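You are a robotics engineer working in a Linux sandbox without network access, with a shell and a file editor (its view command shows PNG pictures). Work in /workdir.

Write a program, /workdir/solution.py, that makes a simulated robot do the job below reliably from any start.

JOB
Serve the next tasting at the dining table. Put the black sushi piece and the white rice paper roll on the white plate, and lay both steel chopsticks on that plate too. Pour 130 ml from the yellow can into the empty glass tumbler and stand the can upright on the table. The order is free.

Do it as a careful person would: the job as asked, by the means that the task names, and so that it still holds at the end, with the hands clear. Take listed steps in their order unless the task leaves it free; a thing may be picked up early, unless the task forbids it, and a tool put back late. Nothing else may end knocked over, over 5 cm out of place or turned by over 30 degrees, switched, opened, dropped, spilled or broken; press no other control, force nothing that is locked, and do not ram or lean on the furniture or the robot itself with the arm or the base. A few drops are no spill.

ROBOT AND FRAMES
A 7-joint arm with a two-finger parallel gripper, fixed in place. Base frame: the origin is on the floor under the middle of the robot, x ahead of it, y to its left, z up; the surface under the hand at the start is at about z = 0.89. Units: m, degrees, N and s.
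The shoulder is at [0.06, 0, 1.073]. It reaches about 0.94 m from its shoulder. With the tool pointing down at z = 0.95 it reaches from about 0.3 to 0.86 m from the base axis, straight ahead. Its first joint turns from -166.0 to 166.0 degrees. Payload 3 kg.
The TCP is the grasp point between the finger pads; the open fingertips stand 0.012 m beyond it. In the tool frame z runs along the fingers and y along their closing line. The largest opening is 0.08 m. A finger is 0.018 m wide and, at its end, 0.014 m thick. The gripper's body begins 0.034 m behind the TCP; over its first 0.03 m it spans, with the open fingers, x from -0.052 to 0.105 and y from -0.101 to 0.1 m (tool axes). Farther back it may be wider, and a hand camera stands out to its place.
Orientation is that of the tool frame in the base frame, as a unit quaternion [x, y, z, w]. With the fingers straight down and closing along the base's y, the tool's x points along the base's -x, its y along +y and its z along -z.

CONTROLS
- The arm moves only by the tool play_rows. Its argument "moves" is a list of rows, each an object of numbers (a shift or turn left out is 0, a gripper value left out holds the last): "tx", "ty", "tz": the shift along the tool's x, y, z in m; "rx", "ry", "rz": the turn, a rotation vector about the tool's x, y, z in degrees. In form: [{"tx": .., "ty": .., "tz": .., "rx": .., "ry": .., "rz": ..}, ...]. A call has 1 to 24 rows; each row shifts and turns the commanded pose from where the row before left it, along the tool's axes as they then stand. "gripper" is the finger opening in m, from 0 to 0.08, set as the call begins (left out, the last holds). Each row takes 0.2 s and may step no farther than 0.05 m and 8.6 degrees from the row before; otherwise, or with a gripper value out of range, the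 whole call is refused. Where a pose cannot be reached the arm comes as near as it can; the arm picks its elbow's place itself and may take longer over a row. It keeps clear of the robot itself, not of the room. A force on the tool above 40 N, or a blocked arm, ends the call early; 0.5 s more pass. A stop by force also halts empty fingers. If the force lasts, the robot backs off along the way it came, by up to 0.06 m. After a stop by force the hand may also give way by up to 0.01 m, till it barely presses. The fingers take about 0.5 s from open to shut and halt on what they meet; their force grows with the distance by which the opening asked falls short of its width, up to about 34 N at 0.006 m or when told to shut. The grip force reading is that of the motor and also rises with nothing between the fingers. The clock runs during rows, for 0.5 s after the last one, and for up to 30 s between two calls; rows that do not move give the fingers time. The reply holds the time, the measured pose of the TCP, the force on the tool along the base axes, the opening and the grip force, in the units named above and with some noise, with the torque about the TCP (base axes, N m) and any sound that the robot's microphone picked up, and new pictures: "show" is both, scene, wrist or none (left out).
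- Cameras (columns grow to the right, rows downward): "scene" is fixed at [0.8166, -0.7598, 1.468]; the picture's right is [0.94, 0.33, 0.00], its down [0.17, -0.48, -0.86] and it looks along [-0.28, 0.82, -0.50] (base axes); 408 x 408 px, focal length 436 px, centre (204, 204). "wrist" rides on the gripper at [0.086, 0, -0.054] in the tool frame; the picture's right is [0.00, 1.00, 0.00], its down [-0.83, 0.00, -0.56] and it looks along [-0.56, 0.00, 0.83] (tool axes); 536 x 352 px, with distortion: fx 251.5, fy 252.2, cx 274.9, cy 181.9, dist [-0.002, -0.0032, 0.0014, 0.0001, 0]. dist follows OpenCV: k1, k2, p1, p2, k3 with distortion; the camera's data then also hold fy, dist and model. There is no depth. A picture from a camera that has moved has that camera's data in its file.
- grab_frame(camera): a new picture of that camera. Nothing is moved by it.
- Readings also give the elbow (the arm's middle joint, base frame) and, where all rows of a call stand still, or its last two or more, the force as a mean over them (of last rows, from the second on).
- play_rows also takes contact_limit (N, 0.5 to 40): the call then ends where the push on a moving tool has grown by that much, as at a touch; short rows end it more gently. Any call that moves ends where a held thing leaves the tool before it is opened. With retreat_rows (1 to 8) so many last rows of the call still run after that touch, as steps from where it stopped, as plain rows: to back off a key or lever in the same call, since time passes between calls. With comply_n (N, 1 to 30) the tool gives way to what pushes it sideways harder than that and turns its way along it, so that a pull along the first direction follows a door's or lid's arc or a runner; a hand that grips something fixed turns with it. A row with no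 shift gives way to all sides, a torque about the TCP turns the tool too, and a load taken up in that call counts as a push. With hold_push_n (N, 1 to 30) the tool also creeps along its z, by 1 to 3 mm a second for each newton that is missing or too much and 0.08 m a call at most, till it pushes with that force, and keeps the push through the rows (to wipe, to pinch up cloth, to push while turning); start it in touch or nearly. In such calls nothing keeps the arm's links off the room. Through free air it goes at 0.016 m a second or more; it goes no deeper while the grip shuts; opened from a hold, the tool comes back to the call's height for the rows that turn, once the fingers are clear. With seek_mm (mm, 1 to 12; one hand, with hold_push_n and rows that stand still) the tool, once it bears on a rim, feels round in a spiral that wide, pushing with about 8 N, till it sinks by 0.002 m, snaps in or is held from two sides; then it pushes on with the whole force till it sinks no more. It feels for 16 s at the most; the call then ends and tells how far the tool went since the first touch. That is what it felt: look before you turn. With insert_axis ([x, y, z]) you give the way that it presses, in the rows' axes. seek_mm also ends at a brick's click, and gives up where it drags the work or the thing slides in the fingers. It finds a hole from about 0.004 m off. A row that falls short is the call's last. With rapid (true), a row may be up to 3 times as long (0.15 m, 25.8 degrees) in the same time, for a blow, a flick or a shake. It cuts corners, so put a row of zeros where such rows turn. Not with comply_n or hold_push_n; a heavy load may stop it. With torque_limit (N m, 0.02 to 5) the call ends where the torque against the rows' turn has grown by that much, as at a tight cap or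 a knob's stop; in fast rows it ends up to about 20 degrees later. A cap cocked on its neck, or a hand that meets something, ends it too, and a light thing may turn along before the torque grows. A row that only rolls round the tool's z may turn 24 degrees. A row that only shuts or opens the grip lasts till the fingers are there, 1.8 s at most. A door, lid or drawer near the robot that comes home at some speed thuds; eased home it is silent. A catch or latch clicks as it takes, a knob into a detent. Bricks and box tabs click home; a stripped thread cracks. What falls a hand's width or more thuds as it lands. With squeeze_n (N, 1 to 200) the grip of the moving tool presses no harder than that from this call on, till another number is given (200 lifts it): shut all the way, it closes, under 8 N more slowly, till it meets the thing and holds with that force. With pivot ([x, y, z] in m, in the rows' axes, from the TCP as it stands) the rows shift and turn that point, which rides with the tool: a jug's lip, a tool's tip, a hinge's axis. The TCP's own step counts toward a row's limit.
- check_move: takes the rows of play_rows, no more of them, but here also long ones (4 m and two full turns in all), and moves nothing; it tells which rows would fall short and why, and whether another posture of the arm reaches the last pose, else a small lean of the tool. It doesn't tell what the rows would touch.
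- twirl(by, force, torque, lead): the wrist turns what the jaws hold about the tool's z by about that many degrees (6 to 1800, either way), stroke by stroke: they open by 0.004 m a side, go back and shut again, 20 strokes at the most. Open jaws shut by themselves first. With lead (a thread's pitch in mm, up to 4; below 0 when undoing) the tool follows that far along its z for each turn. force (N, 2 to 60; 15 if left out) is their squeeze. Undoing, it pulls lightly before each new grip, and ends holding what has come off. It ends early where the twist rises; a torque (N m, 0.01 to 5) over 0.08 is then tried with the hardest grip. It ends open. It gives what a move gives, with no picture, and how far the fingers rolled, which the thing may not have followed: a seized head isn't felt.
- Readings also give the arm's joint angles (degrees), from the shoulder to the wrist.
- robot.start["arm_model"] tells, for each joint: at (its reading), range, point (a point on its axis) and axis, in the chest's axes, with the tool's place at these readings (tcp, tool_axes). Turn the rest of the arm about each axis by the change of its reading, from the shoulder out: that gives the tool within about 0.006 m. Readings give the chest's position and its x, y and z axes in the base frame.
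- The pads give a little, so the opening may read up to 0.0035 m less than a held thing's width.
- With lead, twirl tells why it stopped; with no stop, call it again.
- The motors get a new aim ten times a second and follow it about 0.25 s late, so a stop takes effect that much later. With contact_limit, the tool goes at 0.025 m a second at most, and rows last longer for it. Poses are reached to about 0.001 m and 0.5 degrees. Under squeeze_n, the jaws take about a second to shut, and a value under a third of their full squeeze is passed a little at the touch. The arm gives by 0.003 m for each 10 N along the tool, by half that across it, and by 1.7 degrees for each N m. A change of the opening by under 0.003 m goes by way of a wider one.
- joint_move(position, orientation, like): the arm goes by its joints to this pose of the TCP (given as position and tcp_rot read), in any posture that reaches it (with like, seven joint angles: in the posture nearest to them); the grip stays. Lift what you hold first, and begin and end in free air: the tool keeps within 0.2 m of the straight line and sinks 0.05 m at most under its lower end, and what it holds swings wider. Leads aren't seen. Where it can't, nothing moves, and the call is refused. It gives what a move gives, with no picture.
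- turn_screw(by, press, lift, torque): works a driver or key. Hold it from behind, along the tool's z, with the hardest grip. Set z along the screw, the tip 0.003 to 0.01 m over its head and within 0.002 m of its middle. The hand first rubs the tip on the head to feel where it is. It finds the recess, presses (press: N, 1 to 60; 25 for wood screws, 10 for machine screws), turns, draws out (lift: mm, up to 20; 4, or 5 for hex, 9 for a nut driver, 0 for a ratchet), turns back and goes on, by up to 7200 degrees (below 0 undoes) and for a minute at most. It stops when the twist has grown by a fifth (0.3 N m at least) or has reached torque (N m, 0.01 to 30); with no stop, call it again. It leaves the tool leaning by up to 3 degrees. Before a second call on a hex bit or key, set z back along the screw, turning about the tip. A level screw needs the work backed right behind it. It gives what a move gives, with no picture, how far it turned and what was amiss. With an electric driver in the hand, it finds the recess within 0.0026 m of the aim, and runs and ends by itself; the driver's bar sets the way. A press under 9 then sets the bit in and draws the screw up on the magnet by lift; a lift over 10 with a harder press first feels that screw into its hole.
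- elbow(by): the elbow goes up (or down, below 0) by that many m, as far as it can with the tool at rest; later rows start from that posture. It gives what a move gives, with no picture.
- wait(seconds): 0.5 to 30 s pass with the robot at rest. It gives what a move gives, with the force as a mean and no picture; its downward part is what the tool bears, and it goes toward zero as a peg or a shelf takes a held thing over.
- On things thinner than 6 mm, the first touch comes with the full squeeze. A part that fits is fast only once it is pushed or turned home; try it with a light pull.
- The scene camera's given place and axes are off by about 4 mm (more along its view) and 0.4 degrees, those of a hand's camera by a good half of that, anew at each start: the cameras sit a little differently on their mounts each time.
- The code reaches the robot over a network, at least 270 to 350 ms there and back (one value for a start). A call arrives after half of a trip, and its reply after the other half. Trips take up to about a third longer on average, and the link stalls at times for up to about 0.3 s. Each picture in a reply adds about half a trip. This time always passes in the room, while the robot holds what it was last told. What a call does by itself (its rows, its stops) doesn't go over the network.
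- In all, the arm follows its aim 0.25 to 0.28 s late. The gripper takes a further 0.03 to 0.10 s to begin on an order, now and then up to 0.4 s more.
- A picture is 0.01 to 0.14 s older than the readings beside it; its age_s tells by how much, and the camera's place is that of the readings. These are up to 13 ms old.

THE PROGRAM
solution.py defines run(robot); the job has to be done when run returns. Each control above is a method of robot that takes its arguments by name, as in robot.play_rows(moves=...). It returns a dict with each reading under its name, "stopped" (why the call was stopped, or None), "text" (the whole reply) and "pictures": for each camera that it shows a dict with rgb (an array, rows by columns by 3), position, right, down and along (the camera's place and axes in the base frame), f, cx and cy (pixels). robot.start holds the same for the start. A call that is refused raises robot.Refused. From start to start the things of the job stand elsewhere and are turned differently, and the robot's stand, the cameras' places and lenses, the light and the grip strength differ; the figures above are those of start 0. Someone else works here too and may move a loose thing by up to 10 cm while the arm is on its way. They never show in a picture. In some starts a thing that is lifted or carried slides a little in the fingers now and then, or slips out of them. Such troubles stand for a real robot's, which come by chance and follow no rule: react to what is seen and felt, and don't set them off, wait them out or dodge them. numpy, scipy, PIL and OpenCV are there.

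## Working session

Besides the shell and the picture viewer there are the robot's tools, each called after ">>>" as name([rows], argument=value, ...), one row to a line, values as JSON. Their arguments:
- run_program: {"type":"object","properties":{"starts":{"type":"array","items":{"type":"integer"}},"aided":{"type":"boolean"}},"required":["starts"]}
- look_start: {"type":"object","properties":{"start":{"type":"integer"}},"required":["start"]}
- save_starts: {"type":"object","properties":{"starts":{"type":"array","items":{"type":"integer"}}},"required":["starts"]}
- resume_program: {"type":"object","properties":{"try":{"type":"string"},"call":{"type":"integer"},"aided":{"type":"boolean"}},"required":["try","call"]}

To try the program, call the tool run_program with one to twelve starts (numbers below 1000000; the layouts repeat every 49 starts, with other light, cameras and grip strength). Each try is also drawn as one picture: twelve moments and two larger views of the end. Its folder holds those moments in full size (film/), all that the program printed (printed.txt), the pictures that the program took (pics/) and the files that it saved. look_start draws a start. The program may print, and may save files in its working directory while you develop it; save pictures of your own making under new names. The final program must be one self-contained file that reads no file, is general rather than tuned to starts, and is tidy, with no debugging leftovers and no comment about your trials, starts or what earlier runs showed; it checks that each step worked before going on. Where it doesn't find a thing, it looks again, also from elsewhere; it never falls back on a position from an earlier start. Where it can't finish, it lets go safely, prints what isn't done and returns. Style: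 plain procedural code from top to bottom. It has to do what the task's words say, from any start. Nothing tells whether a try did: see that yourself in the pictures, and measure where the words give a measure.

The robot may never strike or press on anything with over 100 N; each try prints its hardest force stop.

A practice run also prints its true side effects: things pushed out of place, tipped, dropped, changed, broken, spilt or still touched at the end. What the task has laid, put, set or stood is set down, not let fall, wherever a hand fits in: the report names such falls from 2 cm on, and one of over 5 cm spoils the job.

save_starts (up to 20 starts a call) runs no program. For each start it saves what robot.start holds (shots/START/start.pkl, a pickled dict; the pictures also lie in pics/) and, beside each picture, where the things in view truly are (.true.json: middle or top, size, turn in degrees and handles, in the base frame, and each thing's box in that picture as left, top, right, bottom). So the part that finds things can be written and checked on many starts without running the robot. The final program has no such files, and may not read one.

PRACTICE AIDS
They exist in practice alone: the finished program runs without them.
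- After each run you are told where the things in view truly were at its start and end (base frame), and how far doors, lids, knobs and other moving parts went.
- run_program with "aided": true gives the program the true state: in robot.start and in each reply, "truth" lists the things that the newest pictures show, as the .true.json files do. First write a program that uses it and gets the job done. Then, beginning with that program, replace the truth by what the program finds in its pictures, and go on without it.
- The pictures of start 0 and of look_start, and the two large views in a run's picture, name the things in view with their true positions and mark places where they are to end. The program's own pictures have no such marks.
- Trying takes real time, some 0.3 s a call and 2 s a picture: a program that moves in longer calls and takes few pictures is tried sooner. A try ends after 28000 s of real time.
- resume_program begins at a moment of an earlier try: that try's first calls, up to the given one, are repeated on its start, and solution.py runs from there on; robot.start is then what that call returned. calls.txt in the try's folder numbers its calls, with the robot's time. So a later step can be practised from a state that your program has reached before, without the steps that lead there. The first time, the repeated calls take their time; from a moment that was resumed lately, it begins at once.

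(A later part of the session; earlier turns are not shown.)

```bash
cd /workdir; cat src/p5_*.py
```

```text
# ---------------------------------------------------------------- planning

def obstacles(*without):
    """The height map with the known things and the robot's own column in it, a little widened."""
    grid, fixed = state['grid'], state['fixed']
    heights = np.where(fixed == FOOD_TOP, np.maximum(spread(-spread(-fixed, 3), 3), BOARD), fixed)
    for key, thing in known.items():
        if 'foot' in thing and key not in without:
            covered = distance_to(thing, grid) < 0.004
            heights[covered] = np.maximum(heights[covered], thing['foot'] + HEIGHT[thing['name']])
    heights[reach(grid) < 0.11] = FREE_AIR
    return spread(heights, 3)


def depth_in(heights, points):
    """How far each point lies below the height map."""
    grid = state['grid']
    cells = np.clip(((points - grid[0, 0])[:, :2] / (grid[0, 1, 0] - grid[0, 0, 0])).round().astype(int), 0, len(grid) - 1)
    return heights[cells[:, 1], cells[:, 0]] - points[:, 2]


def crowding(heights, poses, points=HAND):
    """For each pose: 0 where points of the tool keep clear of everything, else a cost that grows with the overlap."""
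    overlap = np.array([np.maximum(depth_in(heights, p + points @ axes.T) + 0.005, 0) for p, axes in poses])
    return overlap.max(1) / 0.004 + overlap.sum(1) / 0.1


def cramp(room):
    """The cost of being near the limits of the joints."""
    return np.where(room < 2, np.inf, np.maximum(0, 12 - room) / 8)


def moved(thing, grasp, centre, turn, foot):
    """The hand's pose when a thing in this grasp has been turned and stood on another place."""
    p = centre + spin(turn) @ (grasp[0] - thing['at'])
    return at_height(p, grasp[0][2] + foot - thing['foot']), spin(turn) @ grasp[1]


def slot_poses(key, thing, grasp, layout):
    """The hand's two poses, half a turn apart, that put a thing on its place on the plate."""
    centre = known['plate']['at'] + spin(layout) @ np.r_[SLOTS[key], 0]
    return [moved(thing, grasp, centre, layout + flip - thing['yaw'], resting_height(thing['name'], centre)) for flip in (0, 180)]


def choose_layout():
    """The way the chopsticks are to lie, so that the hand has room at each place on the plate."""
    layouts = bearing(known['plate']['at']) + np.arange(0, 360, 15)
    heights = spread(obstacles('plate', *SLOTS), 5)
    poses = [(at_height(known['plate']['at'] + spin(layout) @ np.r_[slot, 0], 0.92), tool_axes(layout + flip, pitch))
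             for layout in layouts for slot in SLOTS.values() for pitch in (90, 65) for flip in (0, 180)]
    cost = (np.minimum(cramp(solve(poses)[1]), 9) + crowding(heights, poses)).reshape(len(layouts), -1, 2)
    return layouts[np.argmin(cost.min(2).sum(1) + 0.3 * cost.mean((1, 2)) + 0.1 * abs(np.cos(np.radians(layouts - layouts[0]))))]


def approach(grasp):
    """From a grasp back out into free air."""
    p, axes = grasp
    before = p - 0.065 * axes[:, 2], axes
    return [grasp, (p + 0.02 * UP, axes), before, above(*before)]


def rank_grasps(thing, grasps, cost):
    """The grasps that the arm can make, best first, each with the joint angles for the pose above it."""
    heights = obstacles(thing['key'])
    joints, room = solve_paths([approach(grasp) for grasp in grasps])
    fingers = np.concatenate(finger_points(GRIP[thing['name']][0]))
    beside = np.where(heights > thing['foot'] + 0.015, heights, 0)
    cost = cost + cramp(room) + crowding(heights, grasps) + 0.15 * crowding(beside, grasps, fingers)
    cost += crowding(heights, [approach(grasp)[2] for grasp in grasps])
    for p, axes in state['blocked']:
        cost += [2.0 * (apart(p, grasp[0]) < 0.015 and abs(axes - grasp[1]).max() < 0.2) for grasp in grasps]
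    return [(grasps[i], joints[i], cost[i]) for i in np.argsort(cost) if np.isfinite(cost[i])]


def serving_grasps(thing):
    """Grasps across a chopstick or a piece of food from which it can also be put on the plate."""
    pitches, rolls, shifts, lift = {
        'chopstick': ((100, 90, 80, 70, 62, 55), (0,), (0, -0.02, 0.02, -0.04, 0.04, -0.06, 0.06, -0.08, 0.08), 0.002),
        'sushi': ((100, 90, 80, 70, 60), (0, -10, 10, -18, 18), (0,), 0.005),
        'roll': ((100, 90, 80, 72, 65, 58), (0, -8, 8, -16, 16), (0, -0.012, 0.012), 0.013),
    }[thing['name']]
    along = direction(thing['yaw'])
    grasps, cost = [], []
    for flip, pitch, roll, shift in itertools.product((0, 180), pitches, rolls, shifts):
        axes = spin(roll, along) @ tool_axes(thing['yaw'] + flip, pitch)
        tips = -(np.concatenate(finger_points(GRIP[thing['name']][0])) @ axes[2]).min()
        grasps.append((at_height(thing['at'] + shift * along, thing['foot'] + max(tips + 0.002, 0.012 + lift)), axes))
        cost.append(abs(pitch - 90) / 25 + abs(roll) / 14 + 0.8 * (shift / max(max(shifts), 0.01)) ** 2)
    places = [p for grasp in grasps for p in slot_poses(thing['key'], thing, grasp, state['layout'])]
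    placing = cramp(solve(places)[1]) + crowding(obstacles(thing['key']), places)
    return rank_grasps(thing, grasps, np.array(cost) + placing.reshape(-1, 2).min(1))


def can_grasp(centre, azimuth, pitch=CAN_PITCH):
    return at_height(centre, CAN_TOP - CAN_HOLD[1]) - CAN_HOLD[0] * direction(azimuth), tool_axes(azimuth, pitch)


def pour_pose(can, pour, tilt):
    """The hand's pose at a tilt of the held can. The can pours toward pour['toward'], which is pour['offset'] left of
    the fingers' azimuth; its lip sinks toward the tumbler as far as the can's wall and foot allow."""
    (p, axes), ahead, a = can['grasp'], direction(pour['toward']), np.radians(tilt)
    tip = spin(tilt, np.cross(UP, ahead))
    turn = tip @ spin(pour['toward'] - pour['offset'] - azimuth_of(axes))
    for_wall, for_foot = (0.016 + 0.028 * np.cos(a)) / max(np.sin(a), 0.01), 0.12 * np.cos(a) + 0.006 * np.sin(a) - 0.027
    lip = at_height(known['tumbler']['at'], TUMBLER_RIM + min(0.135, max(for_wall, for_foot)))
    lip -= ahead * (0.012 + 0.001 * max(0, 45 - tilt))
    return lip - tip @ (0.026 * ahead) + turn @ (p - at_height(can['at'], CAN_TOP)), turn @ axes


def possible_pours():
    """The ways in which the arm can tilt the can over the tumbler, best first."""
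    pours = [dict(offset=offset, toward=bearing(known['tumbler']['at']) + side)
             for offset in range(-45, 46, 15) for side in range(-180, 180, 15)]
    p, axes = can_grasp(np.zeros(3), 0)
    can = dict(name='can', at=np.zeros(3), yaw=0, foot=TABLE, grasp=(p, axes))
    paths = [[pour_pose(can, pour, tilt) for tilt in (0, 25, 45, 65, 80, 95)] for pour in pours]
    load = np.concatenate([HAND, (body_points(can) - p) @ axes])
    heights = obstacles('can', 'tumbler')
    room = solve_paths(paths)[1]
    cost = cramp(room - 4) - room / 100 + [crowding(heights, path, load).max() for path in paths]
    return [dict(pours[i], cost=cost[i]) for i in np.argsort(cost) if cost[i] < 1.5]


def pours_for(pours, offset):
    """The pours that suit a can whose hole lies this far left of the fingers' azimuth, best first."""
    fitting = [dict(pour, cost=pour['cost'] + abs(wrap(offset - pour['offset'])) / 12) for pour in pours]
    return sorted((pour for pour in fitting if abs(wrap(offset - pour['offset'])) <= 15), key=lambda pour: pour['cost'])


def can_grasps(can, pours):
    """Grasps of the can; those from which it can be poured at once come first."""
    options = list(itertools.product(bearing(can['at']) + np.arange(-180, 180, 7.5), (CAN_PITCH, 36, 28)))
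    fitting = [pours_for(pours, can['opening'] - azimuth) if pitch == CAN_PITCH else [] for azimuth, pitch in options]
    cost = np.array([fit[0]['cost'] if fit else 3.5 + (CAN_PITCH - pitch) / 10 for fit, (_, pitch) in zip(fitting, options)])
    cost += [abs(wrap(azimuth - bearing(can['at']))) / 400 for azimuth, _ in options]
    return rank_grasps(can, [can_grasp(can['at'], *option) for option in options], cost)


def standing_poses(pours):
    """Poses that stand the held can on a free part of the table. Given pours, it is to suit one of them when taken anew."""
    can, grid, heights = state['held'], state['grid'], obstacles('can')
    gap = 0.008 * cv2.distanceTransform((heights < TABLE + 0.003).astype(np.uint8), cv2.DIST_L2, 5)
    free = (gap > 0.045) & (distance_to(known['table'], grid) < -0.08) & (reach(grid) > 0.38) & (reach(grid) < 0.8)
    cost = np.where(free, apart(grid, pose()[0]) + 3 * np.maximum(0, 0.09 - gap) + 2 * np.maximum(0, reach(grid) - 0.62), np.inf)
    spots = []
    while len(spots) < 6 and np.isfinite(cost.min()):
        spots.append(grid[np.unravel_index(np.argmin(cost), cost.shape)])
        cost[apart(grid, spots[-1]) < 0.06] = np.inf
    turns, options = np.arange(0, 360, 10), []
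    for order, spot in enumerate(spots + [can['at']]):
        poses = [moved(can, can['grasp'], spot, turn, TABLE) for turn in turns]
        cost = cramp(solve_paths([approach(p) for p in poses])[1]) + crowding(heights, poses) + 0.15 * order
        cost += [abs(heading(*p) - heading(*pose())) / 150 for p in poses]
        if pours:
            again = [can_grasp(spot, azimuth) for azimuth in turns]
            ease = cramp(solve_paths([approach(p) for p in again])[1] - 4) + crowding(heights, again)
            fit = np.array([(pours_for(pours, can['opening'] + turn) or [dict(cost=9)])[0]['cost'] for turn in turns])
            cost += [np.minimum(ease + fit[(i - np.arange(len(turns))) % len(turns)], 9).min() for i in range(len(turns))]
        options += [(c, p, dict(can, at=at_height(spot, CAN_TOP))) for c, p in zip(cost, poses) if np.isfinite(c)]
    return [option[1:] for option in sorted(options, key=lambda option: option[0])]


def route(goal):
    """A way for the held thing to a place over a goal: drawn in, swung round and put out, a little over all that is below."""
    (p0, axes0), (p1, axes1) = pose(), goal
    turn = heading(p1, axes1) + bearing(p1) - heading(p0, axes0) - bearing(p0)
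    lean = Rotation.from_matrix(axes0.T @ spin(-turn) @ axes1).as_rotvec(degrees=True)
    inner = np.minimum([reach(p0), reach(p1)], 0.62 if apart(p0, p1) > 0.15 or abs(turn) > 30 else 1)
    corners = np.array([(reach(p0), 0), (inner[0], 0), (inner[1], 1), (reach(p1), 1)])
    swing = max(apart(polar(bearing(p0), inner[0], 0), polar(bearing(p1), inner[1], 0)), abs(turn) * 0.004)
    marks = np.cumsum([0, reach(p0) - inner[0], swing + 1e-6, reach(p1) - inner[1]])
    steps = np.linspace(0, marks[-1], 2 + int(marks[-1] / 0.02))
    poses = [(polar(bearing(p0) + s * (bearing(p1) - bearing(p0)), r, 0), spin(s * turn) @ axes0 @ spin(s, lean))
             for r, s in zip(*(np.interp(steps, marks, column) for column in corners.T))]
    held = state['held']
    heights, points = obstacles(held['key']), np.concatenate([HAND, held['points'], *finger_points(held['width'])])
    z = maximum_filter1d([depth_in(heights, p + points @ axes.T).max() + 0.02 for p, axes in poses], 3)
    z[0], z[-1] = max(z[0], p0[2]), max(z[-1], p1[2])
    z = (z - 0.015 * abs(np.subtract.outer(range(len(z)), range(len(z))))).max(1)
    return [(p + height * UP, axes) for (p, axes), height in zip(poses, z)]
```

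```bash
cd /workdir; cat src/p6_steps.py
```

```text
# ---------------------------------------------------------------- handling

def is_unmoved(thing):
    """A last look from close by: a thing has to fit about as well where it was as anywhere around."""
    name, views = thing['name'], [photograph()]
    radii = 0.004 if name == 'can' else 0.008, 0.06
    here, best = (SEE[name](views, thing['at'], radius, twins(thing['key'])) for radius in radii)
    turned = name == 'chopstick' and abs(wrap(2 * (here['yaw'] - thing['yaw']))) > 16
    return certainty(here) > 0.3 and here['score'] > 0.8 * best['score'] and not turned


def note_grasp(p, axes):
    """Notes where the hand would be if the thing in it still stood in its old place."""
    held = state['held']
    held.update(grasp=(p, axes), points=(body_points(held) - p) @ axes)


def note_slide(least):
    """Looks at the held can. If it has slid by as much as least since this was last noted, notes that and tells so."""
    can = state['held']
    swing, slide = see_slide(photograph())
    if np.linalg.norm(slide - can['slide']) < least:
        return False
    (p, axes), lid = can['first grasp'], at_height(can['at'], CAN_TOP)
    back = spin(-swing, axes[:, 1])
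    note_grasp(lid + back @ (p - lid - slide), back @ axes)
    can.update(swing=swing, slide=slide)
    return True


def pick(thing, grasps):
    """Takes a thing with the first grasp that the arm can make, and lifts it a little."""
    name = thing['name']
    opening, squeeze, least, most = GRIP[name]
    for grasp, joints, _ in grasps[:6]:
        _, lifted, before, over = approach(grasp)
        if jump(over, joints) and can_follow([before, grasp, lifted]):
            break
    else:
        raise Trouble(f'the {name} is out of reach')
    follow([before], 0.015)
    if all(apart(thing['at'], p) > 0.005 for p in state['doubted']) and not is_unmoved(thing):
        state['doubted'].append(thing['at'])
        raise Trouble(f'the {name} may have been moved')
    set_fingers(opening, squeeze_n=squeeze)
    p, axes = grasp
    near = p + 0.006 * UP if name == 'chopstick' else p
    if follow([(near, axes)], 0.004, contact_limit=2) and np.linalg.norm(pose()[0] - near) > (0.016 if name == 'chopstick' else 0.006):
        state['blocked'].append(grasp)
        raise Trouble(f'the hand met something on its way to the {name}')
    if name == 'chopstick':
        lower_to_touch(p[2] - 0.002, 0.02, 2)
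        follow([(pose()[0] + 0.0007 * UP, axes)])
    width = set_fingers(0, squeeze_n=squeeze)
    if not least < width < most:
        set_fingers(opening)
        raise Trouble(f'the fingers did not get hold of the {name}')
    p, axes = pose()
    state['held'] = dict(thing, width=width, at=thing['at'] + axes[:, 1] * ((p - thing['at']) @ axes[:, 1]) * (name == 'can'))
    note_grasp(p, axes)
    if name == 'can':
        state['held'].update({'view': photograph(), 'first grasp': (p, axes), 'swing': 0, 'slide': np.zeros(3)})
    follow([(p + 0.018 * UP, axes)], 0.005)


def carry(goals, onward=None):
    """Takes the held thing to a place over the first goal that it can reach, and tells which that is."""
    for i, goal in enumerate(goals[:12]):
        way = route(goal)
        if can_follow(way + (onward[i] if onward else [])):
            follow(way[:1], 0.012)
            follow(way[1:])
            return i
    raise Trouble(f"there is no way to carry the {state['held']['name']} there")


def set_down(z):
    """Lowers the held thing until it is borne, lets it go and draws the hand back."""
    held = state['held']
    lower_to_touch(z, 0.026 if held['name'] == 'can' else 0.016, 1.5)
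    release()


def release():
    held, state['held'] = state['held'], None
    set_fingers(state['reply']['gripper_width'] + {'can': 0.03, 'chopstick': 0.009}.get(held['name'], 0.014))
    p, axes = pose()
    follow([(p - 0.03 * axes[:, 2], axes)], 0.008)
    rise()
    set_fingers(0.08)


def stand_can(pours=()):
    note_slide(0)
    for _ in range(3):
        options = standing_poses(pours)
        goal, can = options[carry([goal for goal, _ in options])]
        if not note_slide(0.003):
            break
    remember('can', can)
    set_down(goal[0][2])


def recover():
    """After trouble: what is still in the hand is set down safely, and the open hand goes up."""
    held = state['held']
    if held:
        try:
            if held['name'] == 'can':
                stand_can()
            else:
                carry([held['grasp']])
                set_down(held['grasp'][0][2])
        except Trouble:
            pass
    if state['held']:
        p, axes = pose()
        follow([(at_height(p, TABLE), axes)], 0.003, contact_limit=2)
        known[held['key']]['at'] = at_height(p, held['at'][2])
        release()
    rise()
    set_fingers(0.08)


# ---------------------------------------------------------------- the job

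def carry_to_plate():
    """Takes the held thing to a place over its own on the plate; gives the height at which the hand is to let go."""
    held = state['held']
    goals = slot_poses(held['key'], held, held['grasp'], state['layout'])
    cost = cramp(solve(goals)[1]) + crowding(obstacles(held['key']), goals)
    goals = [goals[i] for i in np.argsort(cost + [abs(heading(*goal) - heading(*pose())) / 400 for goal in goals])]
    return goals[carry(goals)][0][2]


def serve(key):
    """Puts one thing on its place on the plate."""
    locate('plate')
    if 'layout' not in state:
        state['layout'] = choose_layout()
    thing = locate(key)
    if is_on_plate(thing) and key in state['laid']:
        return
    pick(thing, serving_grasps(thing))
    z = carry_to_plate()
    if not is_unmoved(known['plate']):
        follow([above(*pose())])
        plate = see_plate([photograph()], known['plate']['at'], NEARBY)
        if certainty(plate) < 0.7:
            raise Trouble('the plate is not where it was')
        remember('plate', plate)
        z = carry_to_plate()
    remember(key, dict(thing, at=known['plate']['at'] + spin(state['layout']) @ np.r_[SLOTS[key], 0], yaw=state['layout']))
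    set_down(z)
    state['laid'].add(key)
    if not is_on_plate(locate(key)):
        raise Trouble(f'the {kind(key)} did not stay on the plate')


def tilting(pour, end, step):
    """The way from the held can's present tilt to another."""
    can = state['held']
    start = np.degrees(np.arccos(min(1, pose()[1][2] @ can['grasp'][1][2])))
    return [pour_pose(can, pour, tilt) for tilt in np.linspace(start, end, 2 + int(abs(end - start) / step))[1:]]


def sits_well():
    can = state['held']
    return abs(can['swing']) <= 12 and np.linalg.norm(can['slide']) < 0.013


def check_tumbler():
    """Looks past the held can at the tumbler and tells whether it is still where it was."""
    tumbler = see_tumbler([photograph()], known['tumbler']['at'], NEARBY)
    if certainty(tumbler) < 0.6:
        raise Trouble('the tumbler is not where it was')
    shift = apart(tumbler['at'], known['tumbler']['at'])
    remember('tumbler', tumbler)
    return shift < 0.006


def weigh_poured(seconds):
    return (weigh(seconds) - state['full']) / NEWTON_PER_ML


def pour_portion(pour):
    """Tilts the can in steps and weighs it after each, the longer the nearer the portion is. Tells whether the portion
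    is in the tumbler; it is not if the can or the tumbler has shifted too far."""
    poured = weigh_poured(60) if 'full' in state else 0
    if 'full' not in state:
        state['full'] = weigh(90)
    follow(tilting(pour, 48, 3))
    note_slide(0)
    if not check_tumbler():
        return False
    tilt = DRY_TILT + poured / ML_PER_DEGREE
    while poured < PORTION - 2.5:
        if tilt > 97 or not sits_well():
            return False
        follow(tilting(pour, tilt, 0.6))
        if note_slide(0.0035):
            tilt = DRY_TILT + poured / ML_PER_DEGREE
            if not sits_well():
                return False
            follow(tilting(pour, 48, 3))
            poured = weigh_poured(60)
            continue
        poured = weigh_poured(8)
        if poured > PORTION - 45:
            poured = weigh_poured(30)
        if poured > PORTION - 12:
            poured = (poured + 2 * weigh_poured(60)) / 3
        tilt += min(0.8 * (PORTION - poured) / ML_PER_DEGREE, 4)
    state['poured'] = poured
    return True


def carry_to_tumbler(pours):
    """Takes the held can to where its pour begins. Gives that pour, or None if it cannot be poured as it is held."""
    can = state['held']
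    if abs(can['grasp'][1][2, 2] + np.sin(np.radians(CAN_PITCH))) > 0.03:
        return None
    for _ in range(4):
        fitting = pours_for(pours, can['opening'] - azimuth_of(can['grasp'][1]))
        if not fitting or not sits_well():
            break
        paths = [[pour_pose(can, pour, tilt) for tilt in range(0, 96, 5)] for pour in fitting]
        pour = fitting[carry([path[0] for path in paths], paths)]
        slid = note_slide(0.0035)
        if not check_tumbler():
            pours = possible_pours()
        elif not slid:
            return pour
    return None


def serve_drink():
    """Pours the portion. A can that faces the wrong way or has slid in the fingers is stood down and taken anew."""
    for _ in range(4):
        locate('tumbler')
        pours = possible_pours()
        if not pours:
            raise Trouble('the can cannot be tilted over the tumbler')
        can = locate('can')
        pick(can, can_grasps(can, pours))
        pour = carry_to_tumbler(pours)
        if pour:
            try:
                pour_portion(pour)
            finally:
                if state['held']:
                    follow(tilting(pour, 0, 3))
        if 'poured' in state:
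            stand_can()
            return
        stand_can(pours)
    raise Trouble('the can could not be held for pouring')


def attempt(step, *arguments):
    """Tries a step a few times, setting things right in between. Gives the last trouble, or None once it has worked."""
    trouble = None
    for _ in range(5):
        try:
            recover()
            step(*arguments)
            return None
        except Trouble as error:
            trouble = error
            print(f'Trouble: {trouble}.')
    return trouble


def finish_drink():
    if 'poured' not in state:
        serve_drink()
    locate('can')


def run(robot):
    state.update(robot=robot, reply=robot.start, held=None, mount=np.zeros(6), blocked=[], doubted=[], laid=set())
    learn_arm(robot.start)
    if attempt(learn_table):
        print('Nothing is done: the table could not be made out.')
        return
    for key in SLOTS:
        attempt(serve, key)
    undone = {'pouring and standing the can down': attempt(finish_drink)}
    for key in SLOTS:
        undone[f'putting {key} on the plate'] = attempt(serve, key)
    attempt(rise)
    for step, trouble in undone.items():
        if trouble:
            print(f'Not done: {step} ({trouble}).')
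    if 'poured' in state:
        print(f"Poured {state['poured']:.0f} ml by weight.")
```

```bash
cd /workdir; cat src/p3_vision.py
```

```text
# ---------------------------------------------------------------- seeing

def camera_pose(view, mount):
    """Place and axes of the camera, corrected by the shift and turn by which it sits off its mount."""
    axes = np.array([view['right'], view['down'], view['along']]).T
    return view['position'] + axes @ mount[:3], axes @ Rotation.from_rotvec(mount[3:]).as_matrix()


def project(view, points):
    position, axes = camera_pose(view, state['mount'])
    d = (points - position) @ axes
    depth = np.maximum(d[..., 2], 0.001)
    x, y = np.clip(d[..., 0] / depth, -2, 2), np.clip(d[..., 1] / depth, -2, 2)
    k1, k2, p1, p2, k3 = view['dist']
    r2 = x * x + y * y
    radial = 1 + np.minimum(r2, 2) * (k1 + np.minimum(r2, 2) * (k2 + np.minimum(r2, 2) * k3))
    u = view['cx'] + view['f'] * (x * radial + 2 * p1 * x * y + p2 * (r2 + 2 * x * x))
    v = view['cy'] + view['fy'] * (y * radial + p1 * (r2 + 2 * y * y) + 2 * p2 * x * y)
    return np.stack([u, v], -1).astype(np.float32)


def make_view(picture, hidden):
    """A picture in which the bodies spanned by the given sets of points are blanked out."""
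    blank = np.zeros(picture['rgb'].shape[:2], np.uint8)
    for points in hidden:
        cv2.fillConvexPoly(blank, cv2.convexHull(project(picture, points).astype(np.int32)), 1)
    whole = picture['rgb'].astype(np.float32) + 4
    return dict(picture, whole=whole, rgb=np.where(spread(blank, 21)[..., None] > 0, np.float32(np.nan), whole))


def photograph():
    p, axes = pose()
    hidden = finger_points(state['reply']['gripper_width']) + ([state['held']['points']] if state['held'] else [])
    return make_view(call('grab_frame', camera='wrist')['pictures']['wrist'], [p + points @ axes.T for points in hidden])


def table_tint(views):
    """Colour cast of the camera, taken from the grey table top."""
    rgb = np.concatenate([view['rgb'][::4, ::4].reshape(-1, 3) for view in views])
    colour = rgb / rgb[:, 1:2]
    tint = np.ones(3, np.float32)
    for spread in (0.25, 0.12, 0.06):
        tint = np.median(colour[abs(colour - tint).max(1) < spread], 0)
    return tint


def sample(view, grid):
    """Log brightness, red/green and blue/green at the points of a grid; nan where they are not seen."""
    rgb = cv2.remap(view['rgb'], project(view, grid), None, cv2.INTER_LINEAR, borderValue=(np.nan,) * 3) / state['tint']
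    return np.log(rgb.mean(-1)), rgb[..., 0] / rgb[..., 1], rgb[..., 2] / rgb[..., 1]


def is_grey(red, blue):
    return (abs(red - 1) < 0.075) & (abs(blue - 1) < 0.075)


def is_wood(red, blue):
    return (red > 1.07) & (red < 1.26) & (blue > 0.64) & (blue < 0.9)


def is_cardboard(red, blue):
    return (red > 1.24) & (red < 1.45) & (blue > 0.5) & (blue < 0.73)


def is_yellow(red, blue):
    return (blue < 0.72) & (red > 1.02) & (red - 1 < 0.56 * (1 - blue))


def colourful(red, blue):
    """0 for greys and browns, above 0 for reds and purples, below 0 for greens and yellows."""
    return red - 1 - 0.75 * (1 - blue)


def smooth(image, sigma):
    seen = np.isfinite(image).astype(np.float32)
    return cv2.GaussianBlur(np.nan_to_num(image), (0, 0), sigma) / (cv2.GaussianBlur(seen, (0, 0), sigma) + 1e-6)


def background(light, size):
    """The median around each point: it keeps the edges of areas and drops thin lines."""
    filled = np.where(np.isfinite(light), light, smooth(light, size / 2))
    coded = np.clip((filled - 2.4) * 80, 0, 255).astype(np.uint8)
    return (cv2.medianBlur(coded, int(size) | 1) + 0.5).astype(np.float32) / 80 + 2.4


def spread(image, size):
    """The greatest value around each point."""
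    return cv2.dilate(image.astype(np.float32), cv2.getStructuringElement(cv2.MORPH_ELLIPSE, (int(size) | 1,) * 2))


def closed(image, size):
    return -spread(-spread(image, size), size)


def evidence(views, grid, cue):
    """Mean of a cue over the views that see each point of a grid, 0 where none does."""
    total, count = np.zeros(grid.shape[:2], np.float32), np.zeros(grid.shape[:2], np.float32)
    for view in views:
        rows, columns = np.nonzero(np.isfinite(sample(view, grid[::8, ::8])[0]))
        if len(rows):
            part = np.s_[max(8 * rows.min() - 8, 0):8 * rows.max() + 8, max(8 * columns.min() - 8, 0):8 * columns.max() + 8]
            light, red, blue = sample(view, grid[part])
            total[part] += np.where(np.isfinite(light), cue(light, red, blue), 0)
            count[part] += np.isfinite(light)
    return total / np.maximum(count, 1)


def match(name, grid, allowed, bands, yaws=(0,)):
    """Best place and turn of an outline. A band (image, from, to, weight) scores the image's mean at those distances from it."""
    step = grid[0, 1, 0] - grid[0, 0, 0]
    patch = level_grid((0, 0), np.hypot(*OUTLINE[name][:2]) + max(band[2] for band in bands), step, 0)
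    best = dict(name=name, score=-np.inf)
    for yaw in yaws:
        d = outside(name, patch @ direction(yaw), patch @ direction(yaw + 90)).astype(np.float32)
        score = np.where(allowed, 0.0, -9.0)
        for image, lo, hi, weight in bands:
            mask = np.clip(np.minimum(d - lo, hi - d) / step + 0.5, 0, 1)
            score += weight * cv2.filter2D(image, -1, mask / mask.sum(), borderType=cv2.BORDER_CONSTANT)
        i = np.unravel_index(np.argmax(score), score.shape)
        if score[i] > best['score']:
            around = np.s_[max(i[0] - 3, 0):i[0] + 4, max(i[1] - 3, 0):i[1] + 4]
            peak = np.maximum(score[around] - score[i] + 0.15 * abs(score[i]), 0) + 1e-9
            best.update(at=np.tensordot(peak, grid[around]) / peak.sum(), yaw=float(yaw), score=float(score[i]))
    return best


def window(name, near, radius, step, z, avoid=()):
    """A grid around near, and the places in it where the middle of a thing may be."""
    grid = level_grid(near, radius + OUTLINE[name][0] + 0.02, step, z)
    allowed = (np.linalg.norm((grid - near)[..., :2], axis=-1) < radius) & (reach(grid) < 1.05)
    if 'table' in known:
        allowed &= distance_to(known['table'], grid) < 0
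    for thing in avoid:
        allowed &= distance_to(thing, grid) > 0.012
    return grid, allowed


def support(points):
    """Height of what a thing rests on at these places."""
    z = np.where(distance_to(known['board'], points) < 0, BOARD, TABLE)
    return np.where(distance_to(known['plate'], points) < 0, PLATE_FLOOR, z)


def resting_height(name, p):
    z = float(support(p))
    return PLATE_RIM if name == 'chopstick' and z == PLATE_FLOOR else z if name in ('chopstick', 'sushi', 'roll') else TABLE


def see_board(views, near, radius):
    grid, allowed = window('board', near, radius, 0.006, BOARD)
    wood = evidence(views, grid, lambda light, red, blue: is_wood(red, blue))
    return match('board', grid, allowed, [(wood, -0.03, 0, 1), (wood, 0, 0.03, -1)], np.arange(0, 180, 2))


def see_table(views, near, radius):
    grid, allowed = window('table', near, radius, 0.012, TABLE)
    grey = evidence(views, grid, lambda light, red, blue: 2 * is_grey(red, blue) - 1)
    return match('table', grid, allowed, [(grey, -0.06, 0, 0.5), (grey, 0, 0.06, -0.5)], np.arange(0, 180, 1.5))


def see_plate(views, near, radius, avoid=()):
    step = 0.003 if radius > NEARBY else 0.001
    grid, allowed = window('plate', near, radius, step, PLATE_RIM, avoid)
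    edge = evidence(views, grid, lambda light, red, blue: np.clip((light - smooth(light, 0.008 / step)) / 0.15, -1, 1))
    return match('plate', grid, allowed, [(edge, -0.006, 0, 0.5), (edge, 0, 0.006, -0.5)])


def see_tumbler(views, near, radius, avoid=()):
    step = 0.0015 if radius > NEARBY else 0.001
    grid, allowed = window('tumbler', near, radius, step, TUMBLER_RIM, [known['board'], known['plate'], *avoid])
    rim = evidence(views, grid, lambda light, red, blue: np.minimum(abs(light - background(light, 0.011 / step)) / 0.15, 1))
    return match('tumbler', grid, allowed, [(rim, -0.001, 0.001, 1), (rim, 0.003, 0.008, -0.7), (rim, -0.008, -0.003, -0.3)])


def see_can(views, near, radius, avoid=()):
    step = 0.002 if radius > NEARBY else 0.0007
    grid, allowed = window('can', near, radius, step, CAN_TOP, avoid)
    yellow = evidence(views, grid, lambda light, red, blue: is_yellow(red, blue))
    return dict(match('lid', grid, allowed, [(yellow, 0, 0.004, 1), (yellow, -0.008, 0, -1)]), name='can')


def see_chopstick(views, near, radius, avoid=()):
    step, foot = (0.003, TABLE) if radius > NEARBY else (0.0015, resting_height('chopstick', near))
    grid, allowed = window('chopstick', near, radius, step, foot + 0.003, avoid)

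    def on_plain_ground(light, red, blue):
        ground = background(light, 0.02 / step)
        even = spread(ground, 0.014 / step) + spread(-ground, 0.014 / step) < 0.3
        plain = is_grey(smooth(red, 0.006 / step), smooth(blue, 0.006 / step)) | (foot == BOARD)
        return even * plain * np.minimum(abs(light - ground) / 0.12, 1)

    line = evidence(views, grid, on_plain_ground)
    return match('chopstick', grid, allowed, [(line, -1, 0, 1), (line, 0.006, 0.013, -1)], np.arange(0, 180, 900 * step))


def see_sushi(views, near, radius, avoid=()):
    step = 0.003 if radius > NEARBY else 0.001
    grid, allowed = window('sushi', near, radius, step, 0.02, avoid)
    under = support(grid)
    grid[..., 2] += under

    def dark_or_speckled(light, red, blue):
        dark = smooth(light, 0.02 / step) - light > 0.5
        speckled = smooth(abs(light - smooth(light, 0.002 / step)), 0.001 / step) > 0.09
        return closed(dark | speckled | (abs(colourful(red, blue)) > 0.12), 0.007 / step)

    body = evidence(views, grid, dark_or_speckled)
    busy = np.maximum(body, (under == BOARD) * evidence(views, grid, lambda light, red, blue: ~is_wood(red, blue)))
    green = evidence(views, grid, lambda light, red, blue: spread((red < 1.05) & (blue < 0.8), 0.04 / step))
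    purple = evidence(views, grid, lambda light, red, blue: spread((red > 1.3) & (blue > 1.15), 0.04 / step))
    bands = [(body + 0.4 * green * purple, -1, 0, 1), (body, 0, 0.004, -0.3), (busy, 0.005, 0.02, -1.2)]
    return match('sushi', grid, allowed, bands, np.arange(0, 180, 10))


def see_roll(views, near, radius, avoid=()):
    step = 0.003 if radius > NEARBY else 0.0015
    grid, allowed = window('roll', near, radius, step, 0.028, avoid)
    under = support(grid)
    grid[..., 2] += under

    def pale(margin):
        return evidence(views, grid, lambda light, red, blue: (
            (red < 1.08) & (blue > 0.86) & (light > smooth(light, 0.04 / step) + margin)))

    filling = evidence(views, grid, lambda light, red, blue: abs(colourful(red, blue)) > 0.1)
    leaves = evidence(views, grid, lambda light, red, blue: spread((red < 0.87) & (blue < 0.85) & (blue > 0.6), 0.06 / step))
    shade = evidence(views, grid, lambda light, red, blue: np.clip((smooth(light, 0.008 / step) - light) / 0.1, 0, 1))
    shade *= (under == PLATE_FLOOR) * (1 - filling)
    body = np.select([under == BOARD, under == TABLE], [pale(-0.25), pale(0.2)])
    body = closed(np.maximum(body, filling * leaves), 0.008 / step)
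    bands = [(body, -1, 0, 1), (body, 0.002, 0.014, -1), (leaves, -1, 0, 0.4), (shade, 0, 0.007, 0.7), (shade, -1, -0.002, -0.7)]
    return match('roll', grid, allowed, bands, np.arange(0, 180, 5))


def see_opening(views, can):
    """Direction from the middle of the lid to its hole, which is dark and plain and lies across from the ring pull."""
    patch = level_grid((0, 0), 0.022, 0.0005, 0)
    grid, lid = patch + at_height(can['at'], CAN_TOP - 0.002), np.linalg.norm(patch, axis=-1) < 0.021
    dark = evidence(views, grid, lambda light, red, blue: np.clip((np.nanmedian(light) - light) / 0.2, -1, 1))
    busy = evidence(views, grid, lambda light, red, blue: np.minimum(abs(light - smooth(light, 4)) / 0.08, 1))

    def score(yaw):
        along, across = patch @ direction(yaw), patch @ direction(yaw + 90)
        size = np.hypot((along - 0.013) / 0.007, across / 0.0105)
        hole, border = size < 0.8, lid & (size > 1.15) & (size < 1.7)
        pull = lid & (along < 0.002) & (abs(across) < 0.008)
        return dark[hole].mean() - dark[border].mean() + busy[pull].mean() - busy[hole].mean()

    return max(np.arange(0, 360, 3.0), key=score)


def see_slide(view):
    """By what angle the held can has swung between the fingers since they shut, and how far its lid has moved."""
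    can, step = state['held'], 0.0006
    first, lid, hinge = can['view'], at_height(can['at'], CAN_TOP), can['first grasp'][1][:, 1]
    far_wall = 0.033 * np.cross(UP, hinge) - np.outer([0.012, 0.11], UP)

    def edges(rgb, half, turn, drop):
        light = sample(dict(first, rgb=rgb), lid + level_grid((0, 0), half, step, -drop) @ turn.T)[0]
        return np.nan_to_num(np.minimum(abs(light - smooth(light, 1.7)) / 0.08, 1) - 0.3)

    def yellow_below(rgb):
        """For each row of a picture, by how much yellow prevails from there down in the middle columns."""
        rgb = rgb[:, round(first['cx']) - 20:round(first['cx']) + 20] / state['tint']
        return np.cumsum(is_yellow(rgb[..., 0] / rgb[..., 1], rgb[..., 2] / rgb[..., 1]).mean(1)[::-1] - 0.4)[::-1]

    disc = np.linalg.norm(level_grid((0, 0), 0.029, step, 0), axis=-1) < 0.029
    before, yellow = edges(first['whole'], 0.029, np.eye(3), 0) * disc, yellow_below(view['whole'])
    rows = np.arange(len(yellow))
    top = project(first, lid + far_wall)[:, 1].min()
    misplaced = np.argmax(np.where(abs(rows - top) < 12, yellow_below(first['whole']), -np.inf)) - top
    fits = []
    for swing, drop in itertools.product(np.arange(-12, 35, 2), np.arange(-0.004, 0.021, 0.002)):
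        turn = spin(swing, hinge)
        scores = cv2.matchTemplate(edges(view['whole'], 0.029 + 30 * step, turn, drop), before, cv2.TM_CCORR_NORMED)
        row, column = np.unravel_index(np.argmax(scores), scores.shape)
        slide = turn @ [(column - 30) * step, (row - 30) * step, -drop]
        top = project(first, lid + slide + far_wall @ turn.T)[:, 1].min() + misplaced
        fits.append((scores.max() + 0.01 * np.interp(top, rows, yellow), swing, slide))
    return max(fits, key=lambda fit: fit[0])[1:]


def fit_mount(views, plate):
    """The camera's shift and turn on its mount under which all views show the plate in one place."""
    rim = plate['at'] + 0.105 * direction(np.arange(0, 360, 10))[None]
    rays = []
    for view in views:
        seen = see_plate([view], plate['at'], 0.02)
        if np.isfinite(sample(view, rim)[0]).mean() > 0.8 and seen['score'] > SURE['plate']:
            position, axes = camera_pose(view, state['mount'])
            rays.append((view, (seen['at'] - position) @ axes))

    def misfit(x):
        poses = [camera_pose(view, x[:6]) for view, _ in rays]
        ends = [p + axes @ ray * (PLATE_RIM - p[2]) / (axes @ ray)[2] for (p, axes), (_, ray) in zip(poses, rays)]
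        return np.r_[np.ravel([end[:2] - x[6:] for end in ends]) / 0.0005, x[:3] / 0.0025, x[3:6] / 0.004]

    return least_squares(misfit, np.r_[np.zeros(6), plate['at'][:2]], x_scale=0.001, loss='soft_l1').x[:6]


def map_heights(views):
    """Notes how high whatever stands on the table may be, cell by cell."""
    grid = level_grid(known['table']['at'], 0.85, 0.008, 0)

    def in_all_views(z, cue):
        return evidence(views, grid + z * UP, cue) > 0.85

    on_board = distance_to(known['board'], grid) < 0
    clutter = in_all_views(TABLE + 0.01, lambda light, red, blue: ~is_grey(red, blue) | (abs(light - background(light, 21)) > 0.35))
    food = on_board & in_all_views(BOARD + 0.025, lambda light, red, blue: ~is_wood(red, blue))
    boxes = ~on_board & in_all_views(TABLE + 0.09, lambda light, red, blue: is_cardboard(red, blue))
    boxes = spread(-spread(-closed(boxes, 3), 3), 5) > 0
    state['grid'] = grid
    state['fixed'] = np.select([boxes, food, on_board, clutter], [BOX_TOP, FOOD_TOP, BOARD, CLUTTER_TOP], TABLE)


SEE = {'plate': see_plate, 'tumbler': see_tumbler, 'can': see_can, 'chopstick': see_chopstick, 'sushi': see_sushi, 'roll': see_roll}
```

```bash
cd /workdir; cat src/p4_find.py; cat dev/shim.py dev/lib.py dev/ed.py dev/t_plan.py dev/pics.py; ls runs shots | head -120
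```

```text
# ---------------------------------------------------------------- finding things

def kind(key):
    return key.split()[0]


def twins(key):
    return [thing for other, thing in known.items() if other != key and thing['name'] == kind(key)]


def is_on_plate(thing):
    return apart(thing['at'], known['plate']['at']) < 0.078


def certainty(thing):
    """Above 1 for a thing that counts as found. A chopstick stands out less on the plate."""
    crowded = thing['name'] == 'chopstick' and is_on_plate(thing)
    return thing['score'] / SURE[thing['name']] / (0.7 if crowded else 1)


def remember(key, thing):
    """Notes where a thing is. It then counts as an obstacle by its own outline, not by the height map."""
    if key == 'plate' and key in known:
        for served in (known[other] for other in SLOTS if other in known and is_on_plate(known[other])):
            served['at'] = served['at'] + thing['at'] - known[key]['at']
    known[key] = dict(thing, key=key, foot=resting_height(thing['name'], thing['at']))
    if 'fixed' in state:
        covered = distance_to(thing, state['grid']) < 0.012
        state['fixed'][covered] = np.where(distance_to(known['board'], state['grid'][covered]) < 0, BOARD, TABLE)
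    return known[key]


def look_at(target, slant, used):
    """A picture of a place from a side that is not in the list of used ones; slant is the view's run per unit of fall."""
    options = list(itertools.product(bearing(target) + np.arange(-180, 180, 15), slant + np.array([0, 0.2, 0.45])))
    poses = []
    for azimuth, run in options:
        axes = tool_axes(azimuth, 68 - np.degrees(np.arctan(run)))
        poses.append((at_height(target, 1.21) - run * (1.21 - target[2]) * direction(azimuth) - axes @ CAMERA, axes))
    joints, room = solve(poses)
    azimuths, runs = np.array(options).T
    travel = abs(np.degrees(joints) - state['reply']['joint angles']).max(1)
    score = np.minimum(room, 15) - 60 * runs - 0.02 * travel - sum(0.12 * np.maximum(0, 90 - abs(wrap(azimuths - a))) for a in used)
    for i in np.argsort(-score)[:10]:
        if room[i] > 0 and jump(poses[i], joints[i]):
            used.append(azimuths[i])
            return photograph()
    raise Trouble('a place could not be looked at')


def survey():
    """Pictures of the whole table from above; each time they are taken from other places."""
    count = state['surveys'] = state.get('surveys', 0) + 1
    angles = np.arange(88, -67, -22) if count % 2 else np.arange(-77, 100, 22)
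    views = []
    for angle in angles:
        axes = tool_axes(angle - 90, 56)
        goal = polar(angle, 0.55 if count % 2 else 0.6, 1.4) - axes @ CAMERA, axes
        if jump(goal, solve([goal])[0][0]):
            views.append(photograph())
    if len(views) < 4:
        raise Trouble('the table could not be looked over')
    return views


def inspect(key, guess):
    """Looks closely for a thing around a guess. Gives the thing, or None."""
    name = kind(key)
    slant = {'can': 0.45, 'plate': 0.25, 'tumbler': 0.25, 'chopstick': 0.15}.get(name, 0.08)
    used = []
    for _ in range(3):
        views = [look_at(guess['at'], slant, used) for _ in range(2)]
        found = SEE[name](views, guess['at'], NEARBY, twins(key))
        if certainty(found) > 1 and apart(found['at'], guess['at']) < 0.025:
            return dict(found, opening=see_opening(views, found)) if name == 'can' else found
        guess = max((SEE[name]([view], guess['at'], NEARBY, twins(key)) for view in views), key=certainty)
        if certainty(guess) < 0.8:
            break
    return None


def locate(key):
    """Finds a thing where it was last seen or, failing that, anywhere on the table."""
    found = inspect(key, known[key]) if key in known else None
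    if not found:
        views, rejected = survey(), twins(key)
        while not found and len(rejected) < 3:
            rejected.append(SEE[kind(key)](views, known['table']['at'], EVERYWHERE, rejected))
            found = inspect(key, rejected[-1])
    if not found:
        raise Trouble(f'the {kind(key)} was not found')
    return remember(key, found)


def learn_table():
    """Finds the table and what is on it, and corrects the camera's mount by looks at the plate."""
    known.clear()
    state.pop('fixed', None)
    views = survey()
    state['tint'] = table_tint(views)
    ahead = polar(0, 0.4, TABLE)
    plate = see_plate(views, ahead, EVERYWHERE)
    if plate['score'] < SURE['plate']:
        raise Trouble('the plate was not found')
    used = []
    state['mount'] = fit_mount(views + [look_at(plate['at'], 0.25, used) for _ in range(3)], plate)
    known['plate'], known['board'] = plate, see_board(views, ahead, 0.8)
    known['table'] = see_table(views, known['board']['at'], 0.4)
    if known['board']['score'] < 0.45 or known['table']['score'] < 0.25:
        raise Trouble('the table with the board was not made out')
    map_heights(views)
    for key in ('plate', 'tumbler', 'can', *SLOTS):
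        thing = SEE[kind(key)](views, known['table']['at'], EVERYWHERE, twins(key))
        if certainty(thing) > 0.6:
            remember(key, thing)


# ======== development shim
import pickle, time, traceback
np.set_printoptions(precision=4, suppress=True, linewidth=200)
_LOG = []
def _say(*a):
    print('%6.1f' % state['reply'].get('t', 0), *a, file=open('log.txt', 'a'))
def _short(x):
    if isinstance(x, dict) and 'at' in x: return f"{x.get('key', x['name'])} {x['at'][:2]} yaw {x['yaw']:.0f} sc {x['score']:.2f}" + (f" open {x['opening']:.0f}" if 'opening' in x else '')
    if isinstance(x, (list, tuple)): return f'<{len(x)}>'
    return str(x)[:90]
def _wrap(name):
    f = globals()[name]
    def g(*a, **k):
        try: r = f(*a, **k)
        except Trouble as e:
            if not hasattr(e, 'said'): e.said = 1; _say('TROUBLE in', name, e, pose()[0], state['reply']['gripper_width'])
            raise
        if name == 'see_slide':
            t = [t for t in _LOG[-1]['truth'] or [] if 'can' in t['name']]
            _say('   slide', f'n{len(_LOG)-1}', r[0], (r[1] @ state['held']['first grasp'][1] * 1000).round(), *([((np.array(t[0]['centre']) - pose()[0]) @ pose()[1] * 1000).round(), 'true tilt', t[0]['tilt']] if t else []), state['reply']['gripper_width'])
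        elif name == 'see_plate' and a[2] == 0.02: pass
        elif name.startswith('see_'): _say('  ', name, f'[{len(a[0])}v n{len(_LOG)-1}]', _short(r))
        elif name in ('serving_grasps', 'can_grasps'): _say(name, len(r), *[(g[0].round(3).tolist(), round(float(np.degrees(np.arcsin(-g[1][2, 2])))), round(float(heading(*g))), round(float(c), 2)) for g, j, c in r[:1]])
        elif name == 'weigh': _say('weigh', a, round(r, 3), round((r - state.get('full', r)) / .00981, 1), 'tilt %.1f' % state.get('_tilt', 0))
        elif name == 'tilting': state['_tilt'] = a[1]
        elif name not in ('follow',): _say(name, *[_short(x) for x in a], '->', _short(r), pose()[0], state['reply']['gripper_width'], state['reply']['finger_force'] if name == 'pick' else '')
        return r
    globals()[name] = g
for _n in 'see_plate see_tumbler see_can see_chopstick see_sushi see_roll see_slide locate pick carry lower_to_touch serve weigh tilting serving_grasps can_grasps choose_layout stand_can follow is_unmoved pour_portion serve_drink learn_table possible_pours'.split(): _wrap(_n)
SEE = {k: globals()['see_' + k] for k in SEE}
_call = call
def call(control, **k):
    try: r = _call(control, **k)
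    except Trouble as e: _say('REFUSED', e); raise
    if r.get('stopped') and 'as much as was asked' not in r['stopped']: _say('STOP', control, r['stopped'])
    if 'sound' in r['text'].lower() or 'thud' in r['text']: _say('SOUND', [l for l in r['text'].split('\n') if 'sound' in l.lower() or 'thud' in l])
    if control == 'check_move' and 'would fall short' in r: _say('CHECK', r['text'][:200].replace('\n', ' '))
    if control == 'grab_frame':
        h = state['held']
        _LOG.append(dict(pic=r['pictures']['wrist'], pose=pose(), width=state['reply']['gripper_width'], held=h and h['points'], t=state['reply'].get('t'), truth=r.get('truth'), known={k: dict(v, view=None) for k, v in known.items()}))
    return r
_run = run
def run(robot):
    try: _run(robot)
    finally:
        pickle.dump(dict(log=_LOG, **{k: state.get(k) for k in ('mount', 'tint', 'fixed', 'grid', 'layout', 'arm', 'axis')}), open('dev.pkl', 'wb'))
import pickle,glob,sys,time,os
sys.path.insert(0,'/workdir/dev')
for f in sorted(glob.glob('/workdir/src/p[0-9]*.py')): exec(compile(open(f).read(),f,'exec'))
from mont import mont
np.set_printoptions(precision=4,suppress=True,linewidth=200)
START=pickle.load(open('/workdir/shots/0/start.pkl','rb')); learn_arm(START); state.update(blocked=[],held=None,reply=START)
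NAMES={'steel chopstick':'chopstick','side plate':'plate','sushi piece':'sushi','rice paper roll':'roll','sparkling water can':'can','tumbler':'tumbler','bamboo serving board':'board'}
def load(d,w=0.08):
    state['mount']=np.zeros(6)
    L=pickle.load(open(d+'/log.pkl','rb')); V=[];T={}
    for tag,pic,(p,R),tr in L:
        if 'dist' not in pic: continue
        V.append((NAMES.get(tag,tag),make_view(pic,[p+f@R.T for f in finger_points(w)])))
        for t in tr or []:
            if t['name'] in NAMES:
                l=T.setdefault(NAMES[t['name']],[]); c=np.array(t['centre'])
                if all(np.linalg.norm(c-o['at'])>0.01 for o in l): l.append(dict(t,at=c))
    sv=[v for t,v in V if t=='survey']
    state['tint']=table_tint(sv or [v for t,v in V])
    return sv,V,T
def dirs(*pat): return [d for p in pat for d in sorted(glob.glob(f'/workdir/runs/{p}*'))]
def u8(view,grid): return np.nan_to_num(cv2.remap(view['rgb'],project(view,grid),None,cv2.INTER_CUBIC,borderValue=(0,0,0))).clip(0,255).astype(np.uint8)[::-1,:,::-1].copy()
def g8(a,lo=0,hi=1): return cv2.cvtColor((np.clip((np.nan_to_num(a)-lo)/(hi-lo),0,1)*255).astype(np.uint8)[::-1],cv2.COLOR_GRAY2BGR)
def calib(sv,V,T):
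    state['mount']=fit_mount(sv+[v for t,v in V if t=='plate'],see_plate(sv,T['plate'][0]['at'],0.03))
MID=np.array([.45,0.05,0])
def prep(d):
    known.clear(); sv,V,T=load(d); calib(sv,V,T)
    known['board']=see_board(sv,MID,0.7); known['table']=see_table(sv,known['board']['at'],0.35); known['plate']=see_plate(sv,T['plate'][0]['at'],.03)
    return sv,V,T
def err(r,T,n):
    o=min(T[n],key=lambda o:np.linalg.norm((r['at']-o['at'])[:2])); return np.linalg.norm((r['at']-o['at'])[:2])*1000,o
def draw(v,r,col=(0,255,0),name=None):
    g=level_grid(r['at'],OUTLINE[r['name']][0]+.025,(OUTLINE[r['name']][0]+.025)/65,r['at'][2]); im=u8(v,g)
    d=distance_to(dict(r,name=name or r['name']),g)[::-1]; im[abs(d)<(g[0,1,0]-g[0,0,0])*.5]=col
    return im
def dload(d):
    D=pickle.load(open(f'/workdir/runs/{d}/dev.pkl' if '/' not in d else d+'/dev.pkl','rb'))
    state.update({k:D[k] for k in D if k!='log' and D[k] is not None}); return D['log']
def dview(L,n):
    e=L[n]; p,R=e['pose']; known.clear(); known.update({k:dict(v) for k,v in e['known'].items()})
    hid=finger_points(e['width'])+([e['held']] if e['held'] is not None else [])
    return make_view(e['pic'],[p+f@R.T for f in hid])
def dtruth(L,n,name):
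    return [t for t in L[n]['truth'] or [] if NAMES.get(t['name'],t['name'])==name]
def spy():
    global match
    if not hasattr(spy,'m'): spy.m=match
    def m(name,grid,allowed,bands,yaws=(0,)):
        spy.grid=grid; spy.bands=bands; return spy.m(name,grid,allowed,bands,yaws)
    match=m
def panel(v,r,size=220,half=None):
    g=spy.grid; im=u8(v,g); d=distance_to(r,g)[::-1]; st=g[0,1,0]-g[0,0,0]
    out=[im]+[g8(spy.bands[getattr(spy,'k',0)][0],0,1)]
    for o in out: o[abs(d)<st*.5]=(0,255,0)
    return [cv2.resize(o,(size,size),interpolation=cv2.INTER_AREA) for o in out]
import re
def sub(f,old,new,n=1):
    f='/workdir/'+f; s=open(f).read(); assert s.count(old)>=1,(f,old); assert n!=1 or s.count(old)==1,('many',f,old); open(f,'w').write(s.replace(old,new))
def func(f,name,new):
    f='/workdir/'+f; s=open(f).read(); m=re.search(r'^def '+name+r'\(.*?(?=\n\n\n|\Z)',s,re.S|re.M); assert m,name
    end='\n' if m.end()==len(s) else ''
    open(f,'w').write(s[:m.start()]+new.strip('\n')+end+s[m.end():])
exec(open('/workdir/dev/lib.py').read())
ims=[]
for d in dirs(*sys.argv[1:]):
    state.pop('fixed',None)
    sv,V,T=prep(d); t0=time.time(); map_heights(sv)
    for key in ('plate','tumbler','can',*SLOTS):
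        remember(key,SEE[kind(key)](sv,known['table']['at'],EVERYWHERE,twins(key)))
    t1=time.time()
    state['layout']=choose_layout()
    out=[d[-7:],'t %.1f'%(t1-t0),'lay %.0f'%wrap(state['layout']-bearing(known['plate']['at']))]
    for key in SLOTS:
        g=serving_grasps(known[key])
        out.append(f"{key[:2]} r{reach(known[key]['at']):.2f} n{len(g)} "+(f"c{g[0][2]:.1f} p{np.degrees(np.arcsin(-g[0][0][1][2,2])):.0f} s{1000*apart(g[0][0][0],known[key]['at']):.0f}" if g else ''))
    pours=possible_pours(); can=dict(known['can'],opening=0)
    g=can_grasps(can,pours)
    out.append(f"pours {len(pours)} c{pours[0]['cost']:.1f} can r{reach(can['at']):.2f} n{len(g)} "+(f"c{g[0][2]:.1f}" if g else '')+' t %.1f'%(time.time()-t1))
    print(' | '.join(out))
    ims.append(cv2.applyColorMap(g8(obstacles(),0.88,1.05),cv2.COLORMAP_JET))
mont(ims,'/workdir/dev/m1.png',4,1.6,[d[-7:] for d in dirs(*sys.argv[1:])])
import sys,pickle,cv2,glob
sys.path.insert(0,'/workdir/dev')
from mont import mont
ims=[];lab=[]
for a in sys.argv[3:]:
    d,ns=a.split(':'); D=pickle.load(open(f'/workdir/runs/{d}/dev.pkl','rb'))
    for n in ns.split(','):
        ims.append(D['log'][int(n)]['pic']['rgb'][:,:,::-1].copy()); lab.append(f"{d[-7:]} n{n} t{D['log'][int(n)]['t']:.0f}")
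mont(ims,'/workdir/dev/m1.png',int(sys.argv[1]),float(sys.argv[2]),lab)
runs:
003_start0
004_start0
005_start1
005_start10
005_start11
005_start13
005_start2
005_start3
005_start4
005_start5
005_start6
005_start7
005_start8
005_start9
006_start0
006_start11
006_start2
006_start3
006_start4
006_start5
006_start6
006_start9
007_start2
007_start21
007_start26
007_start32
007_start4
007_start7
008_start0
008_start12
008_start14
008_start15
008_start16
008_start17
008_start18
008_start19
008_start20
008_start21
008_start22
008_start9
009_start0
009_start1
009_start2
010_start0
010_start2
011_start0
012_start0
012_start2
013_start1
013_start14
013_start19
013_start22
013_start3
013_start32
013_start4
013_start5
013_start6
013_start7
013_start8
013_start9

shots:
0
1
10
11
12
13
14
15
16
17
18
19
2
20
21
22
23
24
25
26
27
28
29
3
30
31
32
33
34
4
5
6
7
8
9
```

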